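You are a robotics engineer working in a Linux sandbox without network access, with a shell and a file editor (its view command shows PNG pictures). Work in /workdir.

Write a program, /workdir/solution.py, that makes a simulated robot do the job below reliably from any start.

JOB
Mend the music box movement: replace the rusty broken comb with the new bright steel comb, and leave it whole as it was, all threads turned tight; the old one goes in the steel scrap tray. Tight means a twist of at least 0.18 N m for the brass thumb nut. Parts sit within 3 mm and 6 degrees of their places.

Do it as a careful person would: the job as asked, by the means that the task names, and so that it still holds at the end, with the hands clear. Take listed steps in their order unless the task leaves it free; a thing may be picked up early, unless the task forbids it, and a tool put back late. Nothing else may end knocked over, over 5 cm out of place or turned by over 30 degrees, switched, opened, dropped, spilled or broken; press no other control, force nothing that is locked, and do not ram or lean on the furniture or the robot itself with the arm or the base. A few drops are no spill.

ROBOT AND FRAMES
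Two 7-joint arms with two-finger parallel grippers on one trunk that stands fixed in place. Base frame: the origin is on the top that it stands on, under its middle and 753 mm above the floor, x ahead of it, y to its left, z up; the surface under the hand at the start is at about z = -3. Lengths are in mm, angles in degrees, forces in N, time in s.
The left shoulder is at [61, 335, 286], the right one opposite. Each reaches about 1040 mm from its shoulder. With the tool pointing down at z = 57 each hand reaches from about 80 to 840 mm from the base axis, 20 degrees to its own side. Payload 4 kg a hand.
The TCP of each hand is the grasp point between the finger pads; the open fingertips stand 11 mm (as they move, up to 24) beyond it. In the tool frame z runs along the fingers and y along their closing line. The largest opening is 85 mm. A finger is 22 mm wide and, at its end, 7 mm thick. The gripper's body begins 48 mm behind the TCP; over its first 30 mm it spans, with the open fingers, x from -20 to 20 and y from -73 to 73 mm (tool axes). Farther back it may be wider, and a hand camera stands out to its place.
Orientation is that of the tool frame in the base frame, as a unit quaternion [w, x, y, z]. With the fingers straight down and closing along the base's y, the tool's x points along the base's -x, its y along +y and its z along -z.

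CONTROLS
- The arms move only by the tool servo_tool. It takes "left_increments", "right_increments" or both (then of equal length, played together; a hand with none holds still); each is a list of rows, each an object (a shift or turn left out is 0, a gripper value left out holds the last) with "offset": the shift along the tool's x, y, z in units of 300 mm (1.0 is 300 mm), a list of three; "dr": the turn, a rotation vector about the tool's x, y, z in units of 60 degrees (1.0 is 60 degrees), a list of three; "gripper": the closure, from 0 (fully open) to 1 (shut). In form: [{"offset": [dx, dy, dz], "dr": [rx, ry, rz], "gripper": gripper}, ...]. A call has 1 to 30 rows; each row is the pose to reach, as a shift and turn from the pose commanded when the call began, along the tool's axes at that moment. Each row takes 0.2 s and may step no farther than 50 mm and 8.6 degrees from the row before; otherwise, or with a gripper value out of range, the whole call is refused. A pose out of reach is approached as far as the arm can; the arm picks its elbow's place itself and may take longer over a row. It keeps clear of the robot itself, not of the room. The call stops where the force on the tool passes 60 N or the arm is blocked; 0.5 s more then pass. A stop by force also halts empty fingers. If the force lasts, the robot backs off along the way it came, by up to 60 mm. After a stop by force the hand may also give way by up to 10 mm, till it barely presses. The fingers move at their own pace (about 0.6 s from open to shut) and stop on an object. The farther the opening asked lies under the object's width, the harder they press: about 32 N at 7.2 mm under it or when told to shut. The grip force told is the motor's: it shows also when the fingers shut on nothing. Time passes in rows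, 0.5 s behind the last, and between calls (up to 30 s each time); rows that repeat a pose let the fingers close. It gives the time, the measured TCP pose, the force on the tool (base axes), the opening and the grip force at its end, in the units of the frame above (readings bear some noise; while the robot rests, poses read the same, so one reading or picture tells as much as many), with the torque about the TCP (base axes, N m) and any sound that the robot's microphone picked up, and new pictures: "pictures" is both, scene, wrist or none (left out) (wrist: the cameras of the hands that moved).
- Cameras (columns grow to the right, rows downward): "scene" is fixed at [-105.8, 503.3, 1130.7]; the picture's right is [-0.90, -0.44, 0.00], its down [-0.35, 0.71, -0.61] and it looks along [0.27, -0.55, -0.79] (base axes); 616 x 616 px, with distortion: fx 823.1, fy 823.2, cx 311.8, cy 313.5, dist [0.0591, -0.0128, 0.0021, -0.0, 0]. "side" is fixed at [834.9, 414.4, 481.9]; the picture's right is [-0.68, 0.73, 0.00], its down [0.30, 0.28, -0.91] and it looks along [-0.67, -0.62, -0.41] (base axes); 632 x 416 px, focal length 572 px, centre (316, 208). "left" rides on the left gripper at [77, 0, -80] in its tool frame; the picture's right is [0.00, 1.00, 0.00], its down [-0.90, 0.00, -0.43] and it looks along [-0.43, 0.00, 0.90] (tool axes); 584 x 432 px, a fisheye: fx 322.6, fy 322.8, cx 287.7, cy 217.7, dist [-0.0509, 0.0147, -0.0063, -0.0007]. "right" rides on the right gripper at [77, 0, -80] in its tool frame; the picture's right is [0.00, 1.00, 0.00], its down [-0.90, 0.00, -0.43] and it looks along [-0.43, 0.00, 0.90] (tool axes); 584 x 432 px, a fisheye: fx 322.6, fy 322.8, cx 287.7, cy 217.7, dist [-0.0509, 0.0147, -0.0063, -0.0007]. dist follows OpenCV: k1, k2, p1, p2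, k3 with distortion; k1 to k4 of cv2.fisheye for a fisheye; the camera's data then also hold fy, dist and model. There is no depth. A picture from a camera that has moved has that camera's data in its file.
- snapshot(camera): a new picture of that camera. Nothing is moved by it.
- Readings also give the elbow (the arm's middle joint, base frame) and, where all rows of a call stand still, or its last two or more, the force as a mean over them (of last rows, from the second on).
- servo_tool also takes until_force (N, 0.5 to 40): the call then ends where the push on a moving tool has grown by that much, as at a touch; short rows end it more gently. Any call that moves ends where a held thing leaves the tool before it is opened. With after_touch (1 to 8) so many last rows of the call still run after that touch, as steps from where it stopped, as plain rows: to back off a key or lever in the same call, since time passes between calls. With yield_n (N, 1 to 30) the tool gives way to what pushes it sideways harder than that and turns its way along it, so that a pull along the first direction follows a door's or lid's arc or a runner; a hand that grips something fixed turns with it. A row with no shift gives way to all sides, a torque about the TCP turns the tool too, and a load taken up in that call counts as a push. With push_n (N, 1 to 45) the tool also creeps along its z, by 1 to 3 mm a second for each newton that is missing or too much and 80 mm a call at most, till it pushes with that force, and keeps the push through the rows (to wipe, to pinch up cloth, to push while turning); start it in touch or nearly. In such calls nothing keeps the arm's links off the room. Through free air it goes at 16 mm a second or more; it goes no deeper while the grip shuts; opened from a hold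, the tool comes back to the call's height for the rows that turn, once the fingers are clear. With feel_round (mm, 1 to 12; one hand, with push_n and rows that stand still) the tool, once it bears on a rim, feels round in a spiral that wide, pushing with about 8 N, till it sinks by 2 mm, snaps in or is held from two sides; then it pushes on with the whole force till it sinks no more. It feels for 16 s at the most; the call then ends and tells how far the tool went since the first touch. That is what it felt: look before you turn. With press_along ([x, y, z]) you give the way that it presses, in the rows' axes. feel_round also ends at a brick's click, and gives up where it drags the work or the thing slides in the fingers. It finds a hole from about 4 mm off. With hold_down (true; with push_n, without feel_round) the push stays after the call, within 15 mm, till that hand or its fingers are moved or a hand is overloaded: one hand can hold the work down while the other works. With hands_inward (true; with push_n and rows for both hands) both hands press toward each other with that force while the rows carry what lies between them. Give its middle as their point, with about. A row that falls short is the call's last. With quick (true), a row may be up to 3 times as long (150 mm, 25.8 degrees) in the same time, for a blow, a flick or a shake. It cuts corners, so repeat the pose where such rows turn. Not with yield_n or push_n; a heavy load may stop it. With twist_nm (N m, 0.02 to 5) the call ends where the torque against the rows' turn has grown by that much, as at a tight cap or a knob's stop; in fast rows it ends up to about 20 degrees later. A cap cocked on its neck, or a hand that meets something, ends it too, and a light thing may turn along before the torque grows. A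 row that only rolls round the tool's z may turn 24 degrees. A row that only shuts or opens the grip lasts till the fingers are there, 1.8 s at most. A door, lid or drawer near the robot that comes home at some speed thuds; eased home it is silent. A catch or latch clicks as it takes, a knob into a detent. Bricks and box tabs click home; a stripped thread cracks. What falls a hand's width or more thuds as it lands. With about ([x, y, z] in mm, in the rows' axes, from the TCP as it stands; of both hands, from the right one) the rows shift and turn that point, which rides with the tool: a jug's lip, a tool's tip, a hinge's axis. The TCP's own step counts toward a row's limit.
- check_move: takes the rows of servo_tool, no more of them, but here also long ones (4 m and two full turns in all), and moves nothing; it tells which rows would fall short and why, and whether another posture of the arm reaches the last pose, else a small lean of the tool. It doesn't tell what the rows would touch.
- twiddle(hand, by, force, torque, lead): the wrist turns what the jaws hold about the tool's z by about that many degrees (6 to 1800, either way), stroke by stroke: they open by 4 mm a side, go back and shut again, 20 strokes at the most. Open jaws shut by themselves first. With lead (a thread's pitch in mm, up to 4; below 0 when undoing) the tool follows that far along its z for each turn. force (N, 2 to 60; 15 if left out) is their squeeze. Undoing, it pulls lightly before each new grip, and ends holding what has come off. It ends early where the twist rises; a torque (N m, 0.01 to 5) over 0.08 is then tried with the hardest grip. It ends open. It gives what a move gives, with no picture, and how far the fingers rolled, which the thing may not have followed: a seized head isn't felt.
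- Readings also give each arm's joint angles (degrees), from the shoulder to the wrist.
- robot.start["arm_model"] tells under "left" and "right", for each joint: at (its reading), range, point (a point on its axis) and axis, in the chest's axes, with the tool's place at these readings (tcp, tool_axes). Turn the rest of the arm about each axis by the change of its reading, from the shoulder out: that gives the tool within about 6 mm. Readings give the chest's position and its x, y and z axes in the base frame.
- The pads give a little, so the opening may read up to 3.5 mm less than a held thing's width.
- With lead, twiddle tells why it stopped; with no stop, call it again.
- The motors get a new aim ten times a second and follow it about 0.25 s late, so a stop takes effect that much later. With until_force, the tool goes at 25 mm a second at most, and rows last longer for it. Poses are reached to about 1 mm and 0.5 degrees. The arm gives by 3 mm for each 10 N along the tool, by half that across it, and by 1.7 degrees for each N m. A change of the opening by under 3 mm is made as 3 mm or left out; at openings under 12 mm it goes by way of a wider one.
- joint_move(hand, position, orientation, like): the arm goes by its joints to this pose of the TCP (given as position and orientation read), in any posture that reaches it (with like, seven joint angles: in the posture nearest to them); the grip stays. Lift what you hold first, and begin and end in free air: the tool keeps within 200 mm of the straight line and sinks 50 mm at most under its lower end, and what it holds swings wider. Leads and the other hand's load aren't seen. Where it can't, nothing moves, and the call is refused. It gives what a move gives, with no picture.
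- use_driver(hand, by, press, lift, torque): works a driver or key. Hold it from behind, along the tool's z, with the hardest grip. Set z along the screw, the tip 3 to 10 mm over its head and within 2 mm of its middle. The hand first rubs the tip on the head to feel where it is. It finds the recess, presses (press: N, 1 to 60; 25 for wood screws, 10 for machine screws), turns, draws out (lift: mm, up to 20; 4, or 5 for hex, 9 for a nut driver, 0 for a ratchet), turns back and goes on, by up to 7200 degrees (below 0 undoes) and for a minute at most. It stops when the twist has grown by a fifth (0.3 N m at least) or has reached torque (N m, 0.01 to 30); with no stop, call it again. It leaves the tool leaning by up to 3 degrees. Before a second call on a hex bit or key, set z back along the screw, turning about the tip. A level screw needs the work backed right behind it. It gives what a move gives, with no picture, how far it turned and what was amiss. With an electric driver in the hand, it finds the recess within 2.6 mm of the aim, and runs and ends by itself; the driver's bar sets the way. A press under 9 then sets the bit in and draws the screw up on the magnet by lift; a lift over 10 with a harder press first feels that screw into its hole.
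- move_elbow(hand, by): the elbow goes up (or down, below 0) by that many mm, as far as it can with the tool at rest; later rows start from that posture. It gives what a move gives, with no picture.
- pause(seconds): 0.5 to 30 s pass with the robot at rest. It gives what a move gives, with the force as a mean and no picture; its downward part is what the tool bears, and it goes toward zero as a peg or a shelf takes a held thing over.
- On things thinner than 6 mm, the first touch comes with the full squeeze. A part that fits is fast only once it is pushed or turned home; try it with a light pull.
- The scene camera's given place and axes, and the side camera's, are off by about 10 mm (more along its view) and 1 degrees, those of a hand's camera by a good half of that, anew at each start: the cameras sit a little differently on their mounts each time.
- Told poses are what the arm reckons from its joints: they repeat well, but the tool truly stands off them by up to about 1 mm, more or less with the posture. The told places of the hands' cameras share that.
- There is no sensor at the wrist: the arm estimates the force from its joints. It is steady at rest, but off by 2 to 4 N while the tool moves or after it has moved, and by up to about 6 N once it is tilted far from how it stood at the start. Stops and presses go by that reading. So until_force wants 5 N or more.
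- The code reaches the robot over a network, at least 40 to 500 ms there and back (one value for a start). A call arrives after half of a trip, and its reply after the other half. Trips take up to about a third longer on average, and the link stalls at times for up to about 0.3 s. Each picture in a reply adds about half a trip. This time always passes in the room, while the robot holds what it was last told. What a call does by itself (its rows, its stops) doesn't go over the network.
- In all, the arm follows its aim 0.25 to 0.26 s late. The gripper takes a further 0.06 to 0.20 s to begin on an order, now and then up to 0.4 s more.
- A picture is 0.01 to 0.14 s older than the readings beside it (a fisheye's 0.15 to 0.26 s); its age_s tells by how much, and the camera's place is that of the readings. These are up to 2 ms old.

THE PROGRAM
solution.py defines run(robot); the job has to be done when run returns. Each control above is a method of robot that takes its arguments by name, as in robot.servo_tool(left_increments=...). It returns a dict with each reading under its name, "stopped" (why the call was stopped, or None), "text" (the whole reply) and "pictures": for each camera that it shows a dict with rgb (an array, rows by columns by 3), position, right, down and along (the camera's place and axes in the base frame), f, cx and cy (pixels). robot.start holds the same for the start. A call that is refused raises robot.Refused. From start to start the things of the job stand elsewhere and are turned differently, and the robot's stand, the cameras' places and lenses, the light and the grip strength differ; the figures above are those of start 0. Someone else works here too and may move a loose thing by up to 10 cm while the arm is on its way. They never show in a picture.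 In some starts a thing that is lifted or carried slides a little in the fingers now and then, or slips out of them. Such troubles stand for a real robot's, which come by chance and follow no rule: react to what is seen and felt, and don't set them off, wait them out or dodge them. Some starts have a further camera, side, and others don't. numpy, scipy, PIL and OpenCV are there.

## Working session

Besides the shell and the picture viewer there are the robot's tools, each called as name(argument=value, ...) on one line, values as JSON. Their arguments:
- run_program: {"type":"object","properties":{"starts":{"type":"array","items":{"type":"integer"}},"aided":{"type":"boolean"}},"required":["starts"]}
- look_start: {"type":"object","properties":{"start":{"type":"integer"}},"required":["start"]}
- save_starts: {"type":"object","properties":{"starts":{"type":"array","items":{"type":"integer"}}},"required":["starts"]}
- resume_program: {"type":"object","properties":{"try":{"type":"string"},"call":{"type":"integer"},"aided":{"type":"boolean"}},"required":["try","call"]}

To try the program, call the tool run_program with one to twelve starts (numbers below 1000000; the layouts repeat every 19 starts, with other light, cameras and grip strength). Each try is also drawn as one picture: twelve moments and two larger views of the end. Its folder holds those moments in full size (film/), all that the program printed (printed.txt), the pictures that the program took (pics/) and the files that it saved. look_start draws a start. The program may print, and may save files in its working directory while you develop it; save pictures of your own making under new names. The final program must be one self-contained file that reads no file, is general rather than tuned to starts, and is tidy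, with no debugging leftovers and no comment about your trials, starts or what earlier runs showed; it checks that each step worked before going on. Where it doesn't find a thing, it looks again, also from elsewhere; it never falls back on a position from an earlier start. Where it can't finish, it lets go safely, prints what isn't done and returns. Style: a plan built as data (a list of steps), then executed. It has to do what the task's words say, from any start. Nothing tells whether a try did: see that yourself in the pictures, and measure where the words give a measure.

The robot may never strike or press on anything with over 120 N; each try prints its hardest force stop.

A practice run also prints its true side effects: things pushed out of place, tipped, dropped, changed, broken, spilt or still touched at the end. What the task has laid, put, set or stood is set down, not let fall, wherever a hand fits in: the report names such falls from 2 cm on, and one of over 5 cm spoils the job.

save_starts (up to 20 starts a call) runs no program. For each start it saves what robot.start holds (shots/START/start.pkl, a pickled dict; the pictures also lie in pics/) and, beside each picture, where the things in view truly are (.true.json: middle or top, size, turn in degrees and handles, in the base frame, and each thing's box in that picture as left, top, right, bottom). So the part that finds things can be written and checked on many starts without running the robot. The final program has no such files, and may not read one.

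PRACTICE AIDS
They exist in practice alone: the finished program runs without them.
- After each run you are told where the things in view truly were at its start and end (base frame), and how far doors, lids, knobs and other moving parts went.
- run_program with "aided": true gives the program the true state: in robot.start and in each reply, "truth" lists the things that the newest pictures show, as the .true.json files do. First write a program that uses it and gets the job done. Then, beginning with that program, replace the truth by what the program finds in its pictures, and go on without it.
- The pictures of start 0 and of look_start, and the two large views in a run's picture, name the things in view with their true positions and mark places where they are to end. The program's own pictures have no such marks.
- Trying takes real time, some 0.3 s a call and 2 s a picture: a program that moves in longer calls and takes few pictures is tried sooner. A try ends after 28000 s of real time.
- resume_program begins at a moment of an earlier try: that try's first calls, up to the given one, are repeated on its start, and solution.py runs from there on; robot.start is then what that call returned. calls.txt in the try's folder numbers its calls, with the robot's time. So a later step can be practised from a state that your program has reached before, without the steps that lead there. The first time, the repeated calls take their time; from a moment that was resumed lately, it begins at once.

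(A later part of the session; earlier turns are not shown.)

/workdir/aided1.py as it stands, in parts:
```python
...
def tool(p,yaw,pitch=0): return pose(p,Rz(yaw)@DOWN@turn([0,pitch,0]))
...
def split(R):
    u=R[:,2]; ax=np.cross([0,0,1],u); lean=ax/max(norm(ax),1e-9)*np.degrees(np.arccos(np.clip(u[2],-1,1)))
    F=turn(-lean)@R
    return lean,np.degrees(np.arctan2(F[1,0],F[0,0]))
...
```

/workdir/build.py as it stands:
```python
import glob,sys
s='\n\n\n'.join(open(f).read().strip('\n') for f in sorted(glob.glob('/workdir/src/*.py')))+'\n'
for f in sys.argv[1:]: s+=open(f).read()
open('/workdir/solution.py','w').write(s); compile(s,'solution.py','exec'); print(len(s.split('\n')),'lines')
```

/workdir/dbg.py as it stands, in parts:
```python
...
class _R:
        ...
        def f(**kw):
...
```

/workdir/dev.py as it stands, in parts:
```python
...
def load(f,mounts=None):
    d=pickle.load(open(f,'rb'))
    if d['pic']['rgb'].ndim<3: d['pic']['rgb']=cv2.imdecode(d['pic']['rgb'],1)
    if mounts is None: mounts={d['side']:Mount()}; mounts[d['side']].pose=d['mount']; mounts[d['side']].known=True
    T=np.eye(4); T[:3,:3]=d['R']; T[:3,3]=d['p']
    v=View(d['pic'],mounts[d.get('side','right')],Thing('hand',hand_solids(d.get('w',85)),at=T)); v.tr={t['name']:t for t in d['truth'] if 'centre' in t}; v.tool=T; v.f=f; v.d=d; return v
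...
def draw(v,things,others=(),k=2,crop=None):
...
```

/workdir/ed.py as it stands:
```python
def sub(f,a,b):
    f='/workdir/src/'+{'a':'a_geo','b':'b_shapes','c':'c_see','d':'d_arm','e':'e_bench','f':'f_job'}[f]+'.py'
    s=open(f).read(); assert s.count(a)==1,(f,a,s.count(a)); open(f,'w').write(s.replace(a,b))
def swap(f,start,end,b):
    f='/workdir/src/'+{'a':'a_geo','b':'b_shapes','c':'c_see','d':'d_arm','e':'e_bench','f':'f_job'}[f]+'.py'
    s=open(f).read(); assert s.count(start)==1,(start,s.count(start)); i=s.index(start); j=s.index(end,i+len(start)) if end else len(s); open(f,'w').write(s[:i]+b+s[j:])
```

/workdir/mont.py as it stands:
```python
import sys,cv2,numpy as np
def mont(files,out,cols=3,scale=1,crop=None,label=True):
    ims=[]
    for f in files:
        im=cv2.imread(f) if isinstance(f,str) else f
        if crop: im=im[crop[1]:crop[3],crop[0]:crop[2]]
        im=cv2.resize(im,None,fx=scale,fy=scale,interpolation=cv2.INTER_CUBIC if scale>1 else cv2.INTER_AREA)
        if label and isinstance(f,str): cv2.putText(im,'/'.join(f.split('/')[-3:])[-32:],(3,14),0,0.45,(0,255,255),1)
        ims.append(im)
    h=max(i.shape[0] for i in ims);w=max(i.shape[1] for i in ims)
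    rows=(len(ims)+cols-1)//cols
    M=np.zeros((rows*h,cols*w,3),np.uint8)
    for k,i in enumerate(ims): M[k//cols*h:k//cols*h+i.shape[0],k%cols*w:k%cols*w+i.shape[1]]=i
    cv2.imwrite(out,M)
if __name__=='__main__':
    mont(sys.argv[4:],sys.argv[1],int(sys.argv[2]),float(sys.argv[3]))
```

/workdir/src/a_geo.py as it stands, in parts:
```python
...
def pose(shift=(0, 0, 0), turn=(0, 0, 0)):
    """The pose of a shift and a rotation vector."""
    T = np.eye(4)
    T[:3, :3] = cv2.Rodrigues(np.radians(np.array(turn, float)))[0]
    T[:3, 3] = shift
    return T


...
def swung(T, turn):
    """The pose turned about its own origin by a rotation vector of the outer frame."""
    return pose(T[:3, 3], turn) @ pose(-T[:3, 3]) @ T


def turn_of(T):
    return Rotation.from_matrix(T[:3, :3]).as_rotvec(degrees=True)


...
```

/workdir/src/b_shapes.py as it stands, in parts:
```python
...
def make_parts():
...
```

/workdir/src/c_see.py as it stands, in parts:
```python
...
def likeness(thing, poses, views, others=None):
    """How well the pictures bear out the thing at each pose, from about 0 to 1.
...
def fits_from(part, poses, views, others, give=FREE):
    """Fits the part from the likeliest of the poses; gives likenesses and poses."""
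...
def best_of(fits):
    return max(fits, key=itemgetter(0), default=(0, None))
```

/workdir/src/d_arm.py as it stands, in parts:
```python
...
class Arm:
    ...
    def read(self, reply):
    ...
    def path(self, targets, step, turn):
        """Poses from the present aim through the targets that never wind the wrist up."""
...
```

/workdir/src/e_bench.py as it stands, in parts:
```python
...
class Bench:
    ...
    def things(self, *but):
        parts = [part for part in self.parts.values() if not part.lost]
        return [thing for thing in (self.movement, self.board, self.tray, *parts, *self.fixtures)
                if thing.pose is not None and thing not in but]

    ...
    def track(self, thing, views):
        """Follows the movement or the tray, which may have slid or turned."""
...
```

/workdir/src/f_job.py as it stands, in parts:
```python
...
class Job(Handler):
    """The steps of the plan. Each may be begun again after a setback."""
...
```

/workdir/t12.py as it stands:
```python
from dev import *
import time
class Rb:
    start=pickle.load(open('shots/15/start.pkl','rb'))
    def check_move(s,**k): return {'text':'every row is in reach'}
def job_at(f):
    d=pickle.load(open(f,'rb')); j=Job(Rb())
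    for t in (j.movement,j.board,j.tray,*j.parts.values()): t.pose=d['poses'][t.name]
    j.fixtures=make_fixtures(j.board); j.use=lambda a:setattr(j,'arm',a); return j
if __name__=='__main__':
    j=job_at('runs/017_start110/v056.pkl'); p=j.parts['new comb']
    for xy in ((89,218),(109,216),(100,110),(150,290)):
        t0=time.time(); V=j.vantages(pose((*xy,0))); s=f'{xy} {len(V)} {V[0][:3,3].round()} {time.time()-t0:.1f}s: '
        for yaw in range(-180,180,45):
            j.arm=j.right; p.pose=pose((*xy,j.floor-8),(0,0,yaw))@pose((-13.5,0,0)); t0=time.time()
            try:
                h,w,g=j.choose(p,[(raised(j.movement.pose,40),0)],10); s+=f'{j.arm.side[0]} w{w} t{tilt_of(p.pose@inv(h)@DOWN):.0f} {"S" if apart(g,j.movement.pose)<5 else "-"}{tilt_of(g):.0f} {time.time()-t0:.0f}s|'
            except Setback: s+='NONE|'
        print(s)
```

```bash
cd /workdir && cat t19.py | head -50; cat show.py | head -30; grep -n -B8 -A6 feel_round runs/024_start409/log.txt | cut -c1-105,140-250
```

```text
from t17 import *
import time
from t12 import Rb
D=data(); j=Job(Rb())
for k,vs in D.items():
    s=k+': '
    for v in vs:
        a=j.arm; a.load=j.parts[k]; a.hold=v.d['hold']; a.pose=v.tool; a.load.pose=a.pose@a.hold; m=''; t0=time.time()
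        try: j.check_hold(v)
        except Setback: m='SLID '+v.tag
        e=err(a.hold,v.d['hold']); s+='(%.1f %.1f %.0f%s) '%(e[0],e[2],turn_of(a.hold@inv(v.d['hold']))[1],m)
    print(s,time.time()-t0)
from dev import *
import sys
# show.py dir:part:firstview:lastview ...   (pose taken from the view after the last)
ims=[]
for a in sys.argv[1:]:
    d,name,*vs=a.split(':'); vs=list(map(int,vs)); name={'old':'old comb','new':'new comb'}.get(name,name)
    p={q.name:q for q in make_parts()}[name]; p.pose=pickle.load(open(f'runs/{d}/v{vs[-1]:03d}.pkl','rb'))['poses'][name]
    for n in vs[:-1]:
        v=load(f'runs/{d}/v{n:03d}.pkl'); c=copy(p); c.pose=pose(v.tr[NAMES[name]]['centre']); c.edges=c.edges[:1]*0
        im=draw(v,[c,p],k=2,crop=140); cv2.putText(im,f'{d[9:]} v{n}',(3,14),0,0.45,(0,255,255),1); ims.append(im)
mont(ims,'pics/m.png',cols=min(4,len(ims)))
269- 444.5    . look 49
270- 444.5 check_hold [ 0.9  0.  22.6] p0.0 new comb at[277.7  23.9  92.4] y2 t0
271- 444.5 check_hold v49 [-0.   0.  24.3] p0.0 new comb at[276.8  23.9  90.7] y2 t0 L0.35 (0s)
272- 444.5 track movement at[293.3  25.7  39.8] y3 t0 L0.86 (0s)
273- 446.3    . r #199 [263.7  24.5 105.6] y-178 t0 F [ 0.1  1.1 -1.5] Tz -0.01 w 52.0 g30 J [ 64  29   6
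274- 446.3 settle miss [0.3 0.1 0.5]
275- 448.3    . r #200 [263.4  24.3  99.2] y-178 t0 F [-0.8  0.6  1.4] Tz -0.07 w 52.0 g31 J [ 64  30   6
276- 449.8    . r #201 [263.4  24.3  99.2] y-178 t0 F [ 0.2 -0.1  1.2] Tz -0.06 w 52.0 g31 J [ 64  30   6
277: 457.4    . r #202 [261.2  23.9  65.5] y-177 t0 F [ 1.3 -0.4 -1.1] Tz -0.15 w 52.0 g31 J [ 64  34   6ight tool went since the first touch: [-2.4, 0.0, -33.9] | stopped in row 3 (right hand): it sank and bears aga
278- 458.9    . r #203 [261.2  24.   65.5] y-177 t0 F [ 0.9  0.  -1.2] Tz 0.0 w 52.0 g31 J [ 64  34   6 1
279- 458.9 release new comb at[274.8  24.5  46.7] y3 t0 h38.4
280- 460.2    . r #204 [261.2  24.   65.4] y-177 t0 F [ 0.8  0.3 -1.4] Tz 0.0 w 64.4 g0 J [ 64  34   6 11
281- 462.1    . r #205 [260.7  24.2 127.5] y-177 t0 F [-0.7 -0.8 -1.4] Tz 0.0 w 64.4 g0 J [ 65  26   6 10
282- 466.0    . r #206 [261.1  24.  106.4] y-69 t0 F [ 1.  -0.2 -1. ] Tz 0.11 w 85.2 g0 J [ 44  31 -23 11
283- 466.0    . look 50
```

```bash
cd /workdir && cat dev.py | head -60; cat > t23.py <<'EOF'
from dev import *
import sys
from t12 import Rb
ims=[]
for a in sys.argv[1:]:
    d,n=a.split(':'); v=load(f'runs/{d}/v{int(n):03d}.pkl'); name=v.d['load']
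    p={q.name:q for q in make_parts()}[name]; before=v.d['hold']; tool=v.tool
    slid = [tool @ pose((x, 0, z)) @ swung(before, (0, pitch, 0)) for x, z, pitch in product(range(-8, 9), range(-6, 9, 2), range(-24, 25, 6))]
    fs=sorted(fits_from(p, slid, [v], []),key=lambda f:-f[0])
    for s,T in fs[:4]: print(a,'%.2f'%s,(inv(tool)@T)[:3,3].round(1),turn_of(inv(tool)@T@inv(before)).round(1),'before',before[:3,3].round(1))
    p.pose=fs[0][1]; ims.append(draw(v,[p],k=2,crop=280))
    p.pose=tool@before; ims.append(draw(v,[p],k=2,crop=280))
mont(ims,'pics/m.png',cols=2)
EOF
python t23.py 024_start409:49 024_start412:58
```

```text
# scratch helpers for offline work on recorded pictures
import glob,pickle,numpy as np,cv2
from mont import mont
np.set_printoptions(suppress=True,precision=2,linewidth=200)
exec(''.join(open(f).read() for f in sorted(glob.glob('/workdir/src/*.py'))))
NAMES={'nut':'brass thumb nut','bar':'black clamp bar','old comb':'rusty broken comb','new comb':'bright steel comb','movement':'music box movement','tray':'steel scrap tray','board':'red project board'}
def load(f,mounts=None):
    d=pickle.load(open(f,'rb'))
    if d['pic']['rgb'].ndim<3: d['pic']['rgb']=cv2.imdecode(d['pic']['rgb'],1)
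    if mounts is None: mounts={d['side']:Mount()}; mounts[d['side']].pose=d['mount']; mounts[d['side']].known=True
    T=np.eye(4); T[:3,:3]=d['R']; T[:3,3]=d['p']
    v=View(d['pic'],mounts[d.get('side','right')],Thing('hand',hand_solids(d.get('w',85)),at=T)); v.tr={t['name']:t for t in d['truth'] if 'centre' in t}; v.tool=T; v.f=f; v.d=d; return v
def truepose(v,name):
    t=v.tr[NAMES[name]]; off={'nut':(0,0,-7.5),'bar':(0,0,-4.5),'movement':(-30,0,-37),'tray':(0,0,-9),'board':(0,0,4)}.get(name,(-13.5,0,-5.5))
    return pose(t['centre'],(0,0,t['yaw']+90))@pose(off)
def err(T,T0): return np.r_[(T-T0)[:3,3],turn_of(inv(T0)@T)].round(1)
def draw(v,things,others=(),k=2,crop=None):
    im=cv2.resize(np.uint8(v.rgb[:,:,::-1]),None,fx=k,fy=k,interpolation=cv2.INTER_CUBIC); pt=lambda u:tuple(((u+.5)*k-.5).round().astype(int).tolist())
    for t in things:
        pl,px,n,f=v.outline(t,t.pose); f&=v.sees(pl,[t]+[o for o in others if o is not t])
        for u in px[f]: cv2.circle(im,pt(u),1,(255,60,0),-1)
    for u in v.spots: cv2.drawMarker(im,pt(u),(0,255,0),0,5)
    if crop:
        c=np.clip(pt(v.project(things[0].pose[:3,3])[0]),crop,np.array(im.shape[1::-1])-crop); im=im[c[1]-crop:c[1]+crop,c[0]-crop:c[0]+crop]
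    return im
RUNS=['runs/010_start2']+sorted(glob.glob('runs/011_*'))
024_start409:49 0.59 [-0.  -0.6 24.3] [-0.  -1.9 -0.4] before [ 0.9  0.  22.6]
024_start409:49 0.59 [ 1.6 -0.6 22.8] [1.  0.3 0.4] before [ 0.9  0.  22.6]
024_start409:49 0.50 [-2.8 -1.1 27.1] [ 2.7 -6.4  0.9] before [ 0.9  0.  22.6]
024_start409:49 0.46 [-5.6 -1.3 29.5] [  4.1 -10.8   1.1] before [ 0.9  0.  22.6]
024_start412:58 0.72 [-2.3  0.9 26.6] [0.5 0.9 2.2] before [-2.2  0.  26.5]
024_start412:58 0.71 [-2.3  0.9 26.6] [0.6 0.9 2.3] before [-2.2  0.  26.5]
024_start412:58 0.71 [-2.3  0.9 26.5] [0.4 0.9 2.2] before [-2.2  0.  26.5]
024_start412:58 0.59 [-1.5 -0.2 25.5] [7.8 0.8 7.7] before [-2.2  0.  26.5]
```

View /workdir/pics/m.png

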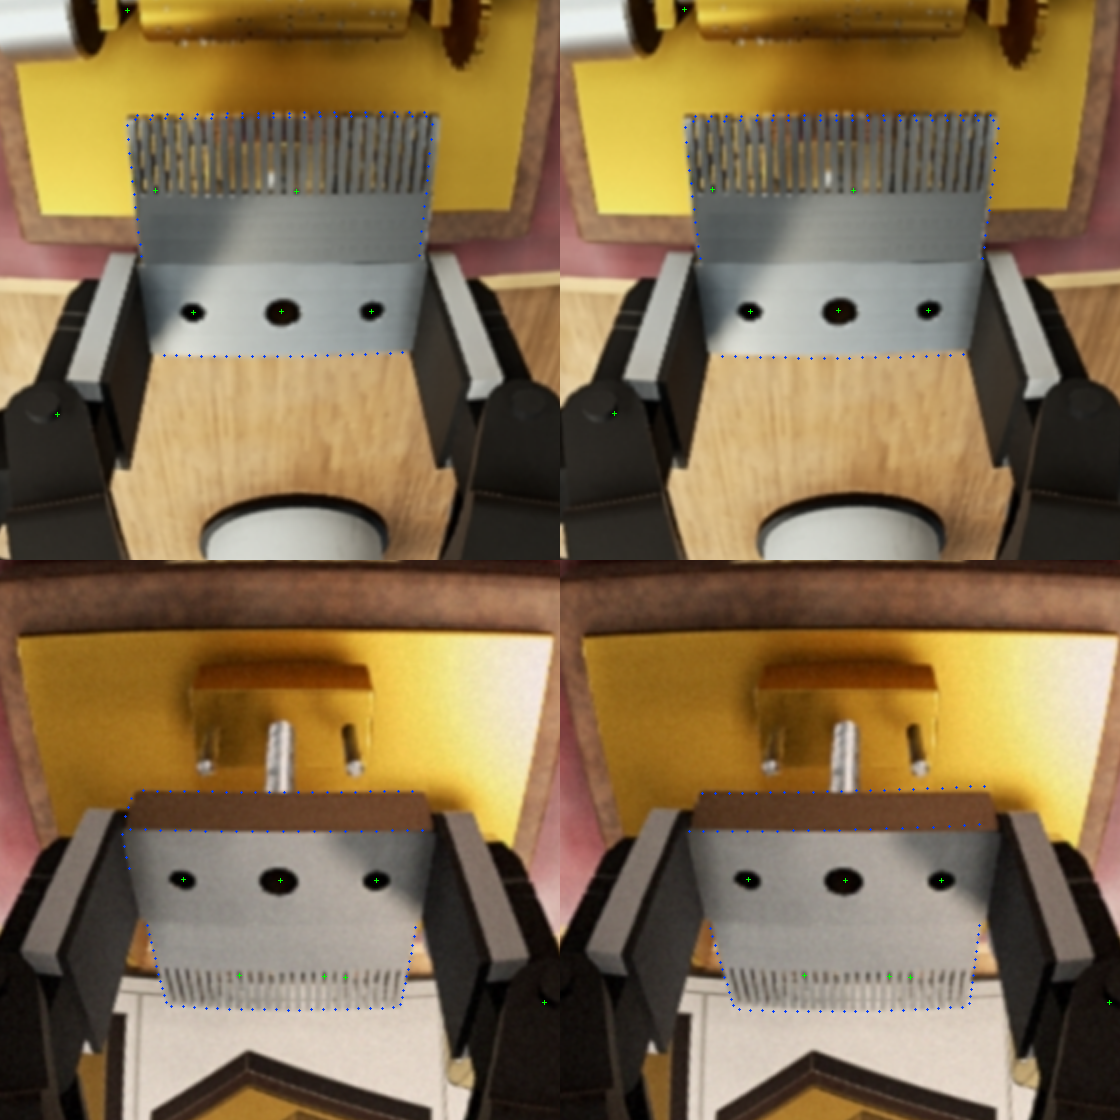

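```bash
cd /workdir && cat > t24.py <<'EOF'
from dev import *
import sys,re
for d in sorted(glob.glob('runs/02[0234]_*')):
    L=open(d+'/log.txt').read(); s=d[5:]+' '
    m=re.search(r'calibrate .*?mount (.*) \(',L); s+=re.sub(r'\s+',' ',m.group(1))+' '
    for n,name in re.findall(r'check_hold v(\d+) .*? (new comb|bar) at',L):
        v=load(f'{d}/v{int(n):03d}.pkl')
        p={q.name:q for q in make_parts()}[name]; before=v.d['hold']; tool=v.tool
        slid = [tool @ pose((x, 0, z)) @ swung(before, (0, pitch, 0)) for x, z, pitch in product(range(-8, 9), range(-6, 9, 2), range(-24, 25, 6))]
        sc,T=best_of(fits_from(p, slid, [v], []))
        e=(inv(tool)@T-before)[:3,3]; t=turn_of(inv(tool)@T@inv(before))
        s+='| %s %.2f %4.1f %4.1f %4.1f  %4.1f %4.1f %4.1f '%(name[0],sc,*e,*t)
    print(s)
EOF
python t24.py
```

```text
020_start205 [ 0.7 -2.5 -3.2] [-0.4 0.6 -0.1] | n 0.73 -1.3 -0.6  1.5  -0.3 -0.8  0.4 | n 0.60  0.3  1.4 -0.4  -3.6 -3.7 -1.1 | b 0.80 -0.1 -0.1  0.7  -0.3  0.0  0.3 | b 0.66  1.8  0.5 -1.9  -3.3  1.6 -2.4 
020_start208 [ 2.5 -0. -7.5] [-0.4 0.7 0.2] | n 0.73  0.2  0.0  0.0   0.5 -1.1  0.3 | n 0.70 -0.2 -0.3  1.8   1.3  6.2  0.8 | n 0.70 -0.2 -0.3  0.0   1.5  0.3  0.7 | n 0.68 -0.8  1.0 -0.0  -0.6 -1.3 -1.3 | b 0.77  0.6 -0.1 -0.4  -0.4  0.2 -0.1 | b 0.60  3.4  0.4 -5.7  -1.7 -27.1 -0.8 
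020_start209 [ 4. 1.7 -18.3] [-0.2 -0.4 0.4] | n 0.76 -0.6 -0.6  0.9  -0.1 -3.3  0.1 | n 0.66 -2.3  1.3  2.5  -1.4 -0.0 -1.5 | b 0.87  0.4 -0.5  0.1  -1.0  0.1 -0.5 | b 0.77  0.4 -0.1 -0.6  -0.7  0.3 -0.3 | b 0.70 -0.6  0.5  0.4  -1.3 -0.3 -0.9 
020_start210 [-5.4 6.7 -1.7] [-0.3 -0.3 -0.1] | n 0.87 -0.2 -0.1  0.2   0.5 -0.2  0.4 | n 0.70  1.7 -0.5 -1.4  -2.1  1.0 -0.8 | b 0.87 -0.4 -0.1  0.8  -1.2  0.2 -0.6 | b 0.75 -0.5  0.0  0.6  -0.2  0.9 -0.0 | b 0.66 -5.3 -0.3 -4.3  -1.0 -37.6 -0.2 
020_start211 [-1. -0.1 0.1] [-0.1 0.3 0.1] | n 0.74 -0.8  0.1  0.8   0.8 -1.8  0.6 | n 0.78  0.1 -0.5 -0.1  -2.1 -0.3 -1.3 | b 0.81 -0.4 -0.1  0.2  -1.8 -1.3 -1.0 | b 0.67 -11.3  1.9  4.9  -0.1 -34.3  0.5 
020_start212 [-1.4 -5.6 4.1] [-0.8 0.4 0.4] | n 0.74 -1.3 -0.0  2.1  -0.4 -1.1  0.4 | n 0.74 -1.2  0.1  1.3   0.1 -0.9  0.6 | n 0.74 -1.1 -0.0  0.8   0.2 -1.4  0.6 | n 0.54 -2.4  1.3 -2.5  -3.7 -13.1 -3.1 | n 0.55 -0.1  0.9  4.0  -3.0  8.6 -2.0 | b 0.88 -0.8  0.0  1.1  -1.6 -0.2 -1.2 | b 0.62  5.7 -0.4 -5.3  -0.5  3.6 -0.1 
020_start213 [-1.8 -1.5 -7.2] [-0.7 1. 0.1] | n 0.72 -0.3 -0.8  1.1   0.3  0.0  0.7 | n 0.60 -2.5  0.7  2.1  -1.8 -2.5 -0.7 | b 0.88 -0.1 -0.3  0.8  -2.3  0.1 -2.0 | b 0.63  3.1 -0.3 -6.1  -0.8 -32.7 -0.8 
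020_start214 [-0.3 -4.8 15.8] [-0.3 0.5 0.1] | n 0.71 -0.4 -0.4  1.3   0.7 -0.5  0.5 | n 0.64 -0.7  0.2 -0.0  -0.5 -0.4  0.4 | b 0.83 -0.6  0.4  1.1  -1.8 -0.9 -1.5 | b 0.60  2.9 -0.4 -3.5  -3.4  2.2 -3.1 
020_start215 [ 7.1 5.1 -2. ] [0.2 0.2 0.1] | n 0.80 -1.9 -0.2  0.8  -1.5 -4.6 -1.1 | n 0.82 -1.7  0.2  2.5  -0.4 -1.5 -0.5 | n 0.75 -1.6  0.0  2.8   0.0  2.5  0.4 | n 0.77 -0.4 -0.7  1.8  -1.8  3.3 -1.2 | b 0.86 -4.7 -0.4  2.6  -1.0  0.2 -1.1 | b 0.91 -3.1 -0.7  2.0  -0.2 11.8 -0.4 | b 0.78 -3.6 -0.2  3.8  -0.3 -0.4 -0.4 | b 0.77 -3.5 -0.4  4.1   0.3 -8.2  0.0 | b 0.76 -3.4 -0.3  3.8  -0.8 -4.2 -0.9 | b 0.76 -3.4 -0.5  3.8  -0.6 -4.4 -0.6 | b 0.76 -3.3 -0.3  4.8  -0.2  1.6 -0.4 | b 0.73 -3.8 -0.6  4.2   0.6 -6.9  0.5 | b 0.64 -4.2 -1.3  3.9  -2.2 -5.3 -1.5 
020_start216 [-0.6 3.5 -2.6] [-0.4 0. 1.2] | n 0.72 -1.7 -0.7  2.4   2.4  0.5  1.0 | n 0.78 -2.0 -0.8  2.2   2.4 -0.5  1.0 | n 0.77 -1.9 -1.4  2.9  -0.8 -0.6 -0.6 | b 0.76  0.7 -0.8  3.2   2.1  0.0  2.1 | b 0.61  2.7 -0.6 -6.4   5.6 -30.4  2.9 
022_start294 [-1.6 5.3 -0.6] [ 0.4 -0.2 0.2] 
022_start296 [ -4.4 -3.9 -10.9] [-0.5 0.9 -0.2] | n 0.87 -2.7 -0.0  2.2   0.4 -1.9  0.2 | b 0.88 -0.3  0.5  0.8  -0.9 -1.7 -0.6 
022_start297 [-0.3 5.3 -5.6] [-0.3 -0.2 0.6] | n 0.83 -0.3  0.4  0.9  -0.2 -0.3  0.5 | b 0.76 -1.0  0.8  3.1  -1.3 -0.8  0.2 
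022_start298 [0.5 3. 8. ] [-0. -0.3 0.5] | n 0.73 -0.0 -0.8  0.6  -0.0 -0.3  0.8 | b 0.83 -1.2  0.1  1.7  -1.7  0.5 -1.1 
022_start299 [-4.2 -2.8 2.4] [ 0.2 0.1 -0. ] | n 0.56  0.9 -0.1 -0.2   1.1 -1.7  0.3 | n 0.56  0.2  0.0  0.3   0.8 -2.8  0.3 | n 0.79  0.7  0.5  0.4   0.4 -0.2  1.1 | b 0.90 -0.3  0.5  0.5  -2.4  0.3 -1.8 
022_start300 [-4.6 -1. -5.6] [ 0.2 -0.1 0.1] | n 0.73 -0.1 -0.4 -0.1   0.3  0.1  0.4 | b 0.80 -0.9 -0.9  0.3   3.7 -1.2  2.3 
022_start301 [-2. 0.6 0.9] [-0.2 0.1 -0.4] | n 0.76 -1.1  0.2  1.0   0.1 -1.3 -0.3 | b 0.87 -0.1 -0.0  0.7   0.7 -0.9  0.5 
022_start302 [ -3.2 -1.6 -13.2] [-0.2 0.1 -0.1] | n 0.74 -1.6 -0.7  1.9   1.1 -4.5  0.3 | b 0.88 -0.6 -0.3  0.9  -0.8 -0.5 -0.9 
023_start294 [-2.1 5.6 -3.3] [ 0.3 -0.1 0.1] | n 0.81 -0.2 -0.4  1.0   0.2 -0.3  0.3 | b 0.90 -0.8 -0.3  1.4  -1.1  1.0  0.5 
023_start303 [ 2. -0.3 1.4] [-0.5 -0.5 0.5] | n 0.72 -0.3 -0.5  0.7   0.9 -1.1  0.9 | b 0.88 -0.7  0.3  0.4   1.4 -1.3  0.5 
023_start304 [0.2 2.1 7.1] [-0.1 0.4 -0.1] | n 0.88 -0.6 -0.5  0.5   0.2  3.0 -0.3 | b 0.87  0.8 -1.2 -1.0   1.7 -0.5  1.0 
023_start305 [-5.5 -5.3 2. ] [-0.5 0.4 0.8] | n 0.75  0.3 -0.4 -0.8   0.0 -0.7  0.2 | b 0.78 -0.1 -0.6  0.3   1.2 -0.1 -0.3 
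023_start306 [2.8 0.4 7.7] [-0.4 0. 0.2] | n 0.67  0.4  0.5  1.3   0.2  0.7  0.5 | b 0.83 -0.3  0.1  1.2  -2.2 -0.2 -0.8 
023_start307 [ 1.1 -4.4 -4.6] [-0.8 0.2 0.6] | n 0.65 -1.3 -0.6  1.3   1.3 -1.6  1.0 | b 0.88 -0.2  0.1  0.2  -1.8 -0.4 -1.0 
023_start308 [-2. 5.4 4.6] [0.1 0. 0.3] | n 0.79 -0.2 -0.6 -0.3   0.2 -0.1  0.8 | b 0.78 -0.7 -1.1  0.9  -0.7 -0.8 -0.5 
023_start309 [ 4.2 2.1 -8.5] [ 0.3 0.3 -0.3] | n 0.77 -1.1 -0.6  0.8   1.2 -0.7  0.4 | b 0.80  0.5 -0.2  0.4  -0.4  2.0 -0.1 
024_start405 [-1.4 -5.9 1.4] [-0.3 -0.1 0.2] | n 0.72  0.9  0.3 -0.7   0.0  1.0  0.3 | b 0.89 -1.1 -0.2  1.3  -1.9  0.1 -0.8 
024_start407 [-4.6 0.6 12.3] [0.2 0.5 0. ] | n 0.60  0.2 -0.1  0.9   0.1  1.2  0.1 | b 0.90 -1.0 -0.1  1.6  -2.5 -0.6 -1.7 
024_start408 [-6.9 -1.4 12.5] [ 0.3 -0.3 -0.7] | n 0.73 -1.6  0.4  1.9   0.5  0.0 -0.0 | b 0.91 -0.5  0.2  0.5  -3.0 -0.5 -3.3 
024_start409 [-1.3 -0.1 -0.6] [-0.2 -0.7 0.1] | n 0.59 -0.9 -0.6  1.7  -0.0 -1.9 -0.4 | b 0.90 -1.0  0.6  0.6  -2.1  0.6 -2.0 
024_start410 [ 0.9 -0.1 7.5] [-0.6 0.4 0.2] | n 0.78  0.3 -0.2  1.2   0.5  2.8  0.7 | b 0.86  0.9 -0.3  3.6   1.0 -0.6  0.8 
024_start411 [-2.4 1. -3.5] [-0.3 0.4 -0.6] | n 0.74 -0.6 -0.8  0.4   0.5 -0.6  0.6 | b 0.80  0.1 -1.1 -0.2   1.3  0.7  0.8 
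024_start412 [ 6.4 3.6 15.4] [ 0.3 -0.2 1.2] | n 0.72 -0.1  0.9  0.1   0.5  0.9  2.2 | b 0.73 -1.3  0.5  2.3   1.0 -0.4  1.3 
024_start413 [-4.6 2.2 11.1] [ 0.3 -0.4 0.4] | n 0.69 -0.2  0.0  0.5  -0.1 -0.0  0.2 | b 0.90 -1.8 -0.2  1.3  -3.0  0.2 -2.2 
024_start414 [-0.1 1. -0.9] [-0.5 0.7 0.7] | n 0.67 -0.1 -0.3  0.0   0.7 -0.7  1.0 | b 0.87 -0.1 -0.9 -0.8   1.7 -0.5  1.9 
024_start415 [6.9 0.8 4.4] [ 0.7 -0.3 -0.2] | n 0.80  1.0 -0.1 -0.2  -2.1 -0.1 -1.2 | b 0.87  1.1 -0.0  3.1  -0.6  0.5 -0.3 
024_start416 [ 1.9 -1.3 -6.8] [-0.4 0.2 -0.1] | n 0.81  0.4  0.4 -0.2   0.3 -0.2 -0.2 | b 0.87 -0.6 -0.2  0.3  -1.2 -0.6 -1.0 
024_start417 [ 4.3 0.7 -4.1] [-0.5 0. -0.6] | n 0.78 -0.5 -0.3  0.1   1.2 -1.5  0.7 | b 0.87  0.1  0.5  0.4   1.7 -0.2  1.7 
```

```bash
cd /workdir && cat > /tmp/e.py <<'EOF'
import sys; sys.path.insert(0,'/workdir')
from ed import sub
sub('e','if fits[-1][0] > 0.68:','if fits[-1][0] > 0.76:')
EOF
python /tmp/e.py; cat > t25.py <<'EOF'
from dev import *
import re,sys
from t12 import Rb
for d in sys.argv[1:]:
    L=open(d+'/log.txt').read()
    for n in re.findall(r'look (\d+)\n.*track tray',L):
        v=load(f'{d}/v{int(n):03d}.pkl'); j=Job(Rb())
        for t in (j.movement,j.board,j.tray,*j.parts.values()): t.pose=v.d['poses'][t.name]
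        p0=j.tray.pose[:3,3].copy(); j.track(j.tray,[v]); print(d,n,p0,j.tray.pose[:3,3],likeness(j.tray,j.tray.pose,[v],j.things(j.tray)))
EOF
python t25.py runs/024_start412 runs/023_start307; grep -h 'track movement' runs/02[234]_*/log.txt | sed -E 's/.* L([0-9.]+).*/\1/' | sort | uniq -c | head -20 | tr '\n' ' '
```

```text
runs/024_start412 41 [ 228.94 -206.11    3.7 ] [ 237.01 -205.3     3.7 ] 0.9399782278979485
runs/024_start412 46 [ 228.93 -205.21    3.7 ] [ 236.18 -204.78    3.7 ] 0.8941669356129611
runs/023_start307 47 [ 230.02 -199.27    5.2 ] [ 235.65 -200.49    5.2 ] 0.9494835755716236
runs/023_start307 54 [ 228.65 -199.88    5.2 ] [ 235.98 -199.96    5.2 ] 0.9483144638550197
runs/023_start307 60 [ 228.91 -199.36    5.2 ] [ 235.84 -200.59    5.2 ] 0.951504269470314
runs/023_start307 65 [ 228.94 -200.05    5.2 ] [ 235.33 -199.95    5.2 ] 0.9055274184746743
      1 0.62       1 0.63       2 0.64       1 0.65       1 0.67       1 0.72       2 0.74       2 0.75       4 0.76       4 0.77       4 0.78      16 0.79      22 0.80      36 0.81      52 0.82      66 0.83      70 0.84      50 0.85      83 0.86     129 0.87 
```

```bash
cd /workdir && grep -il crack runs/*/log.txt runs/*/printed.txt 2>/dev/null | head; grep -h -o -iE 'sound[^|]*|heard[^|]*' runs/02[0-4]_*/log.txt | sed -E 's/[0-9.]+/N/g' | sort | uniq -c | sort -rn | head; python build.py dbg.py
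```

```text
1594 lines
```

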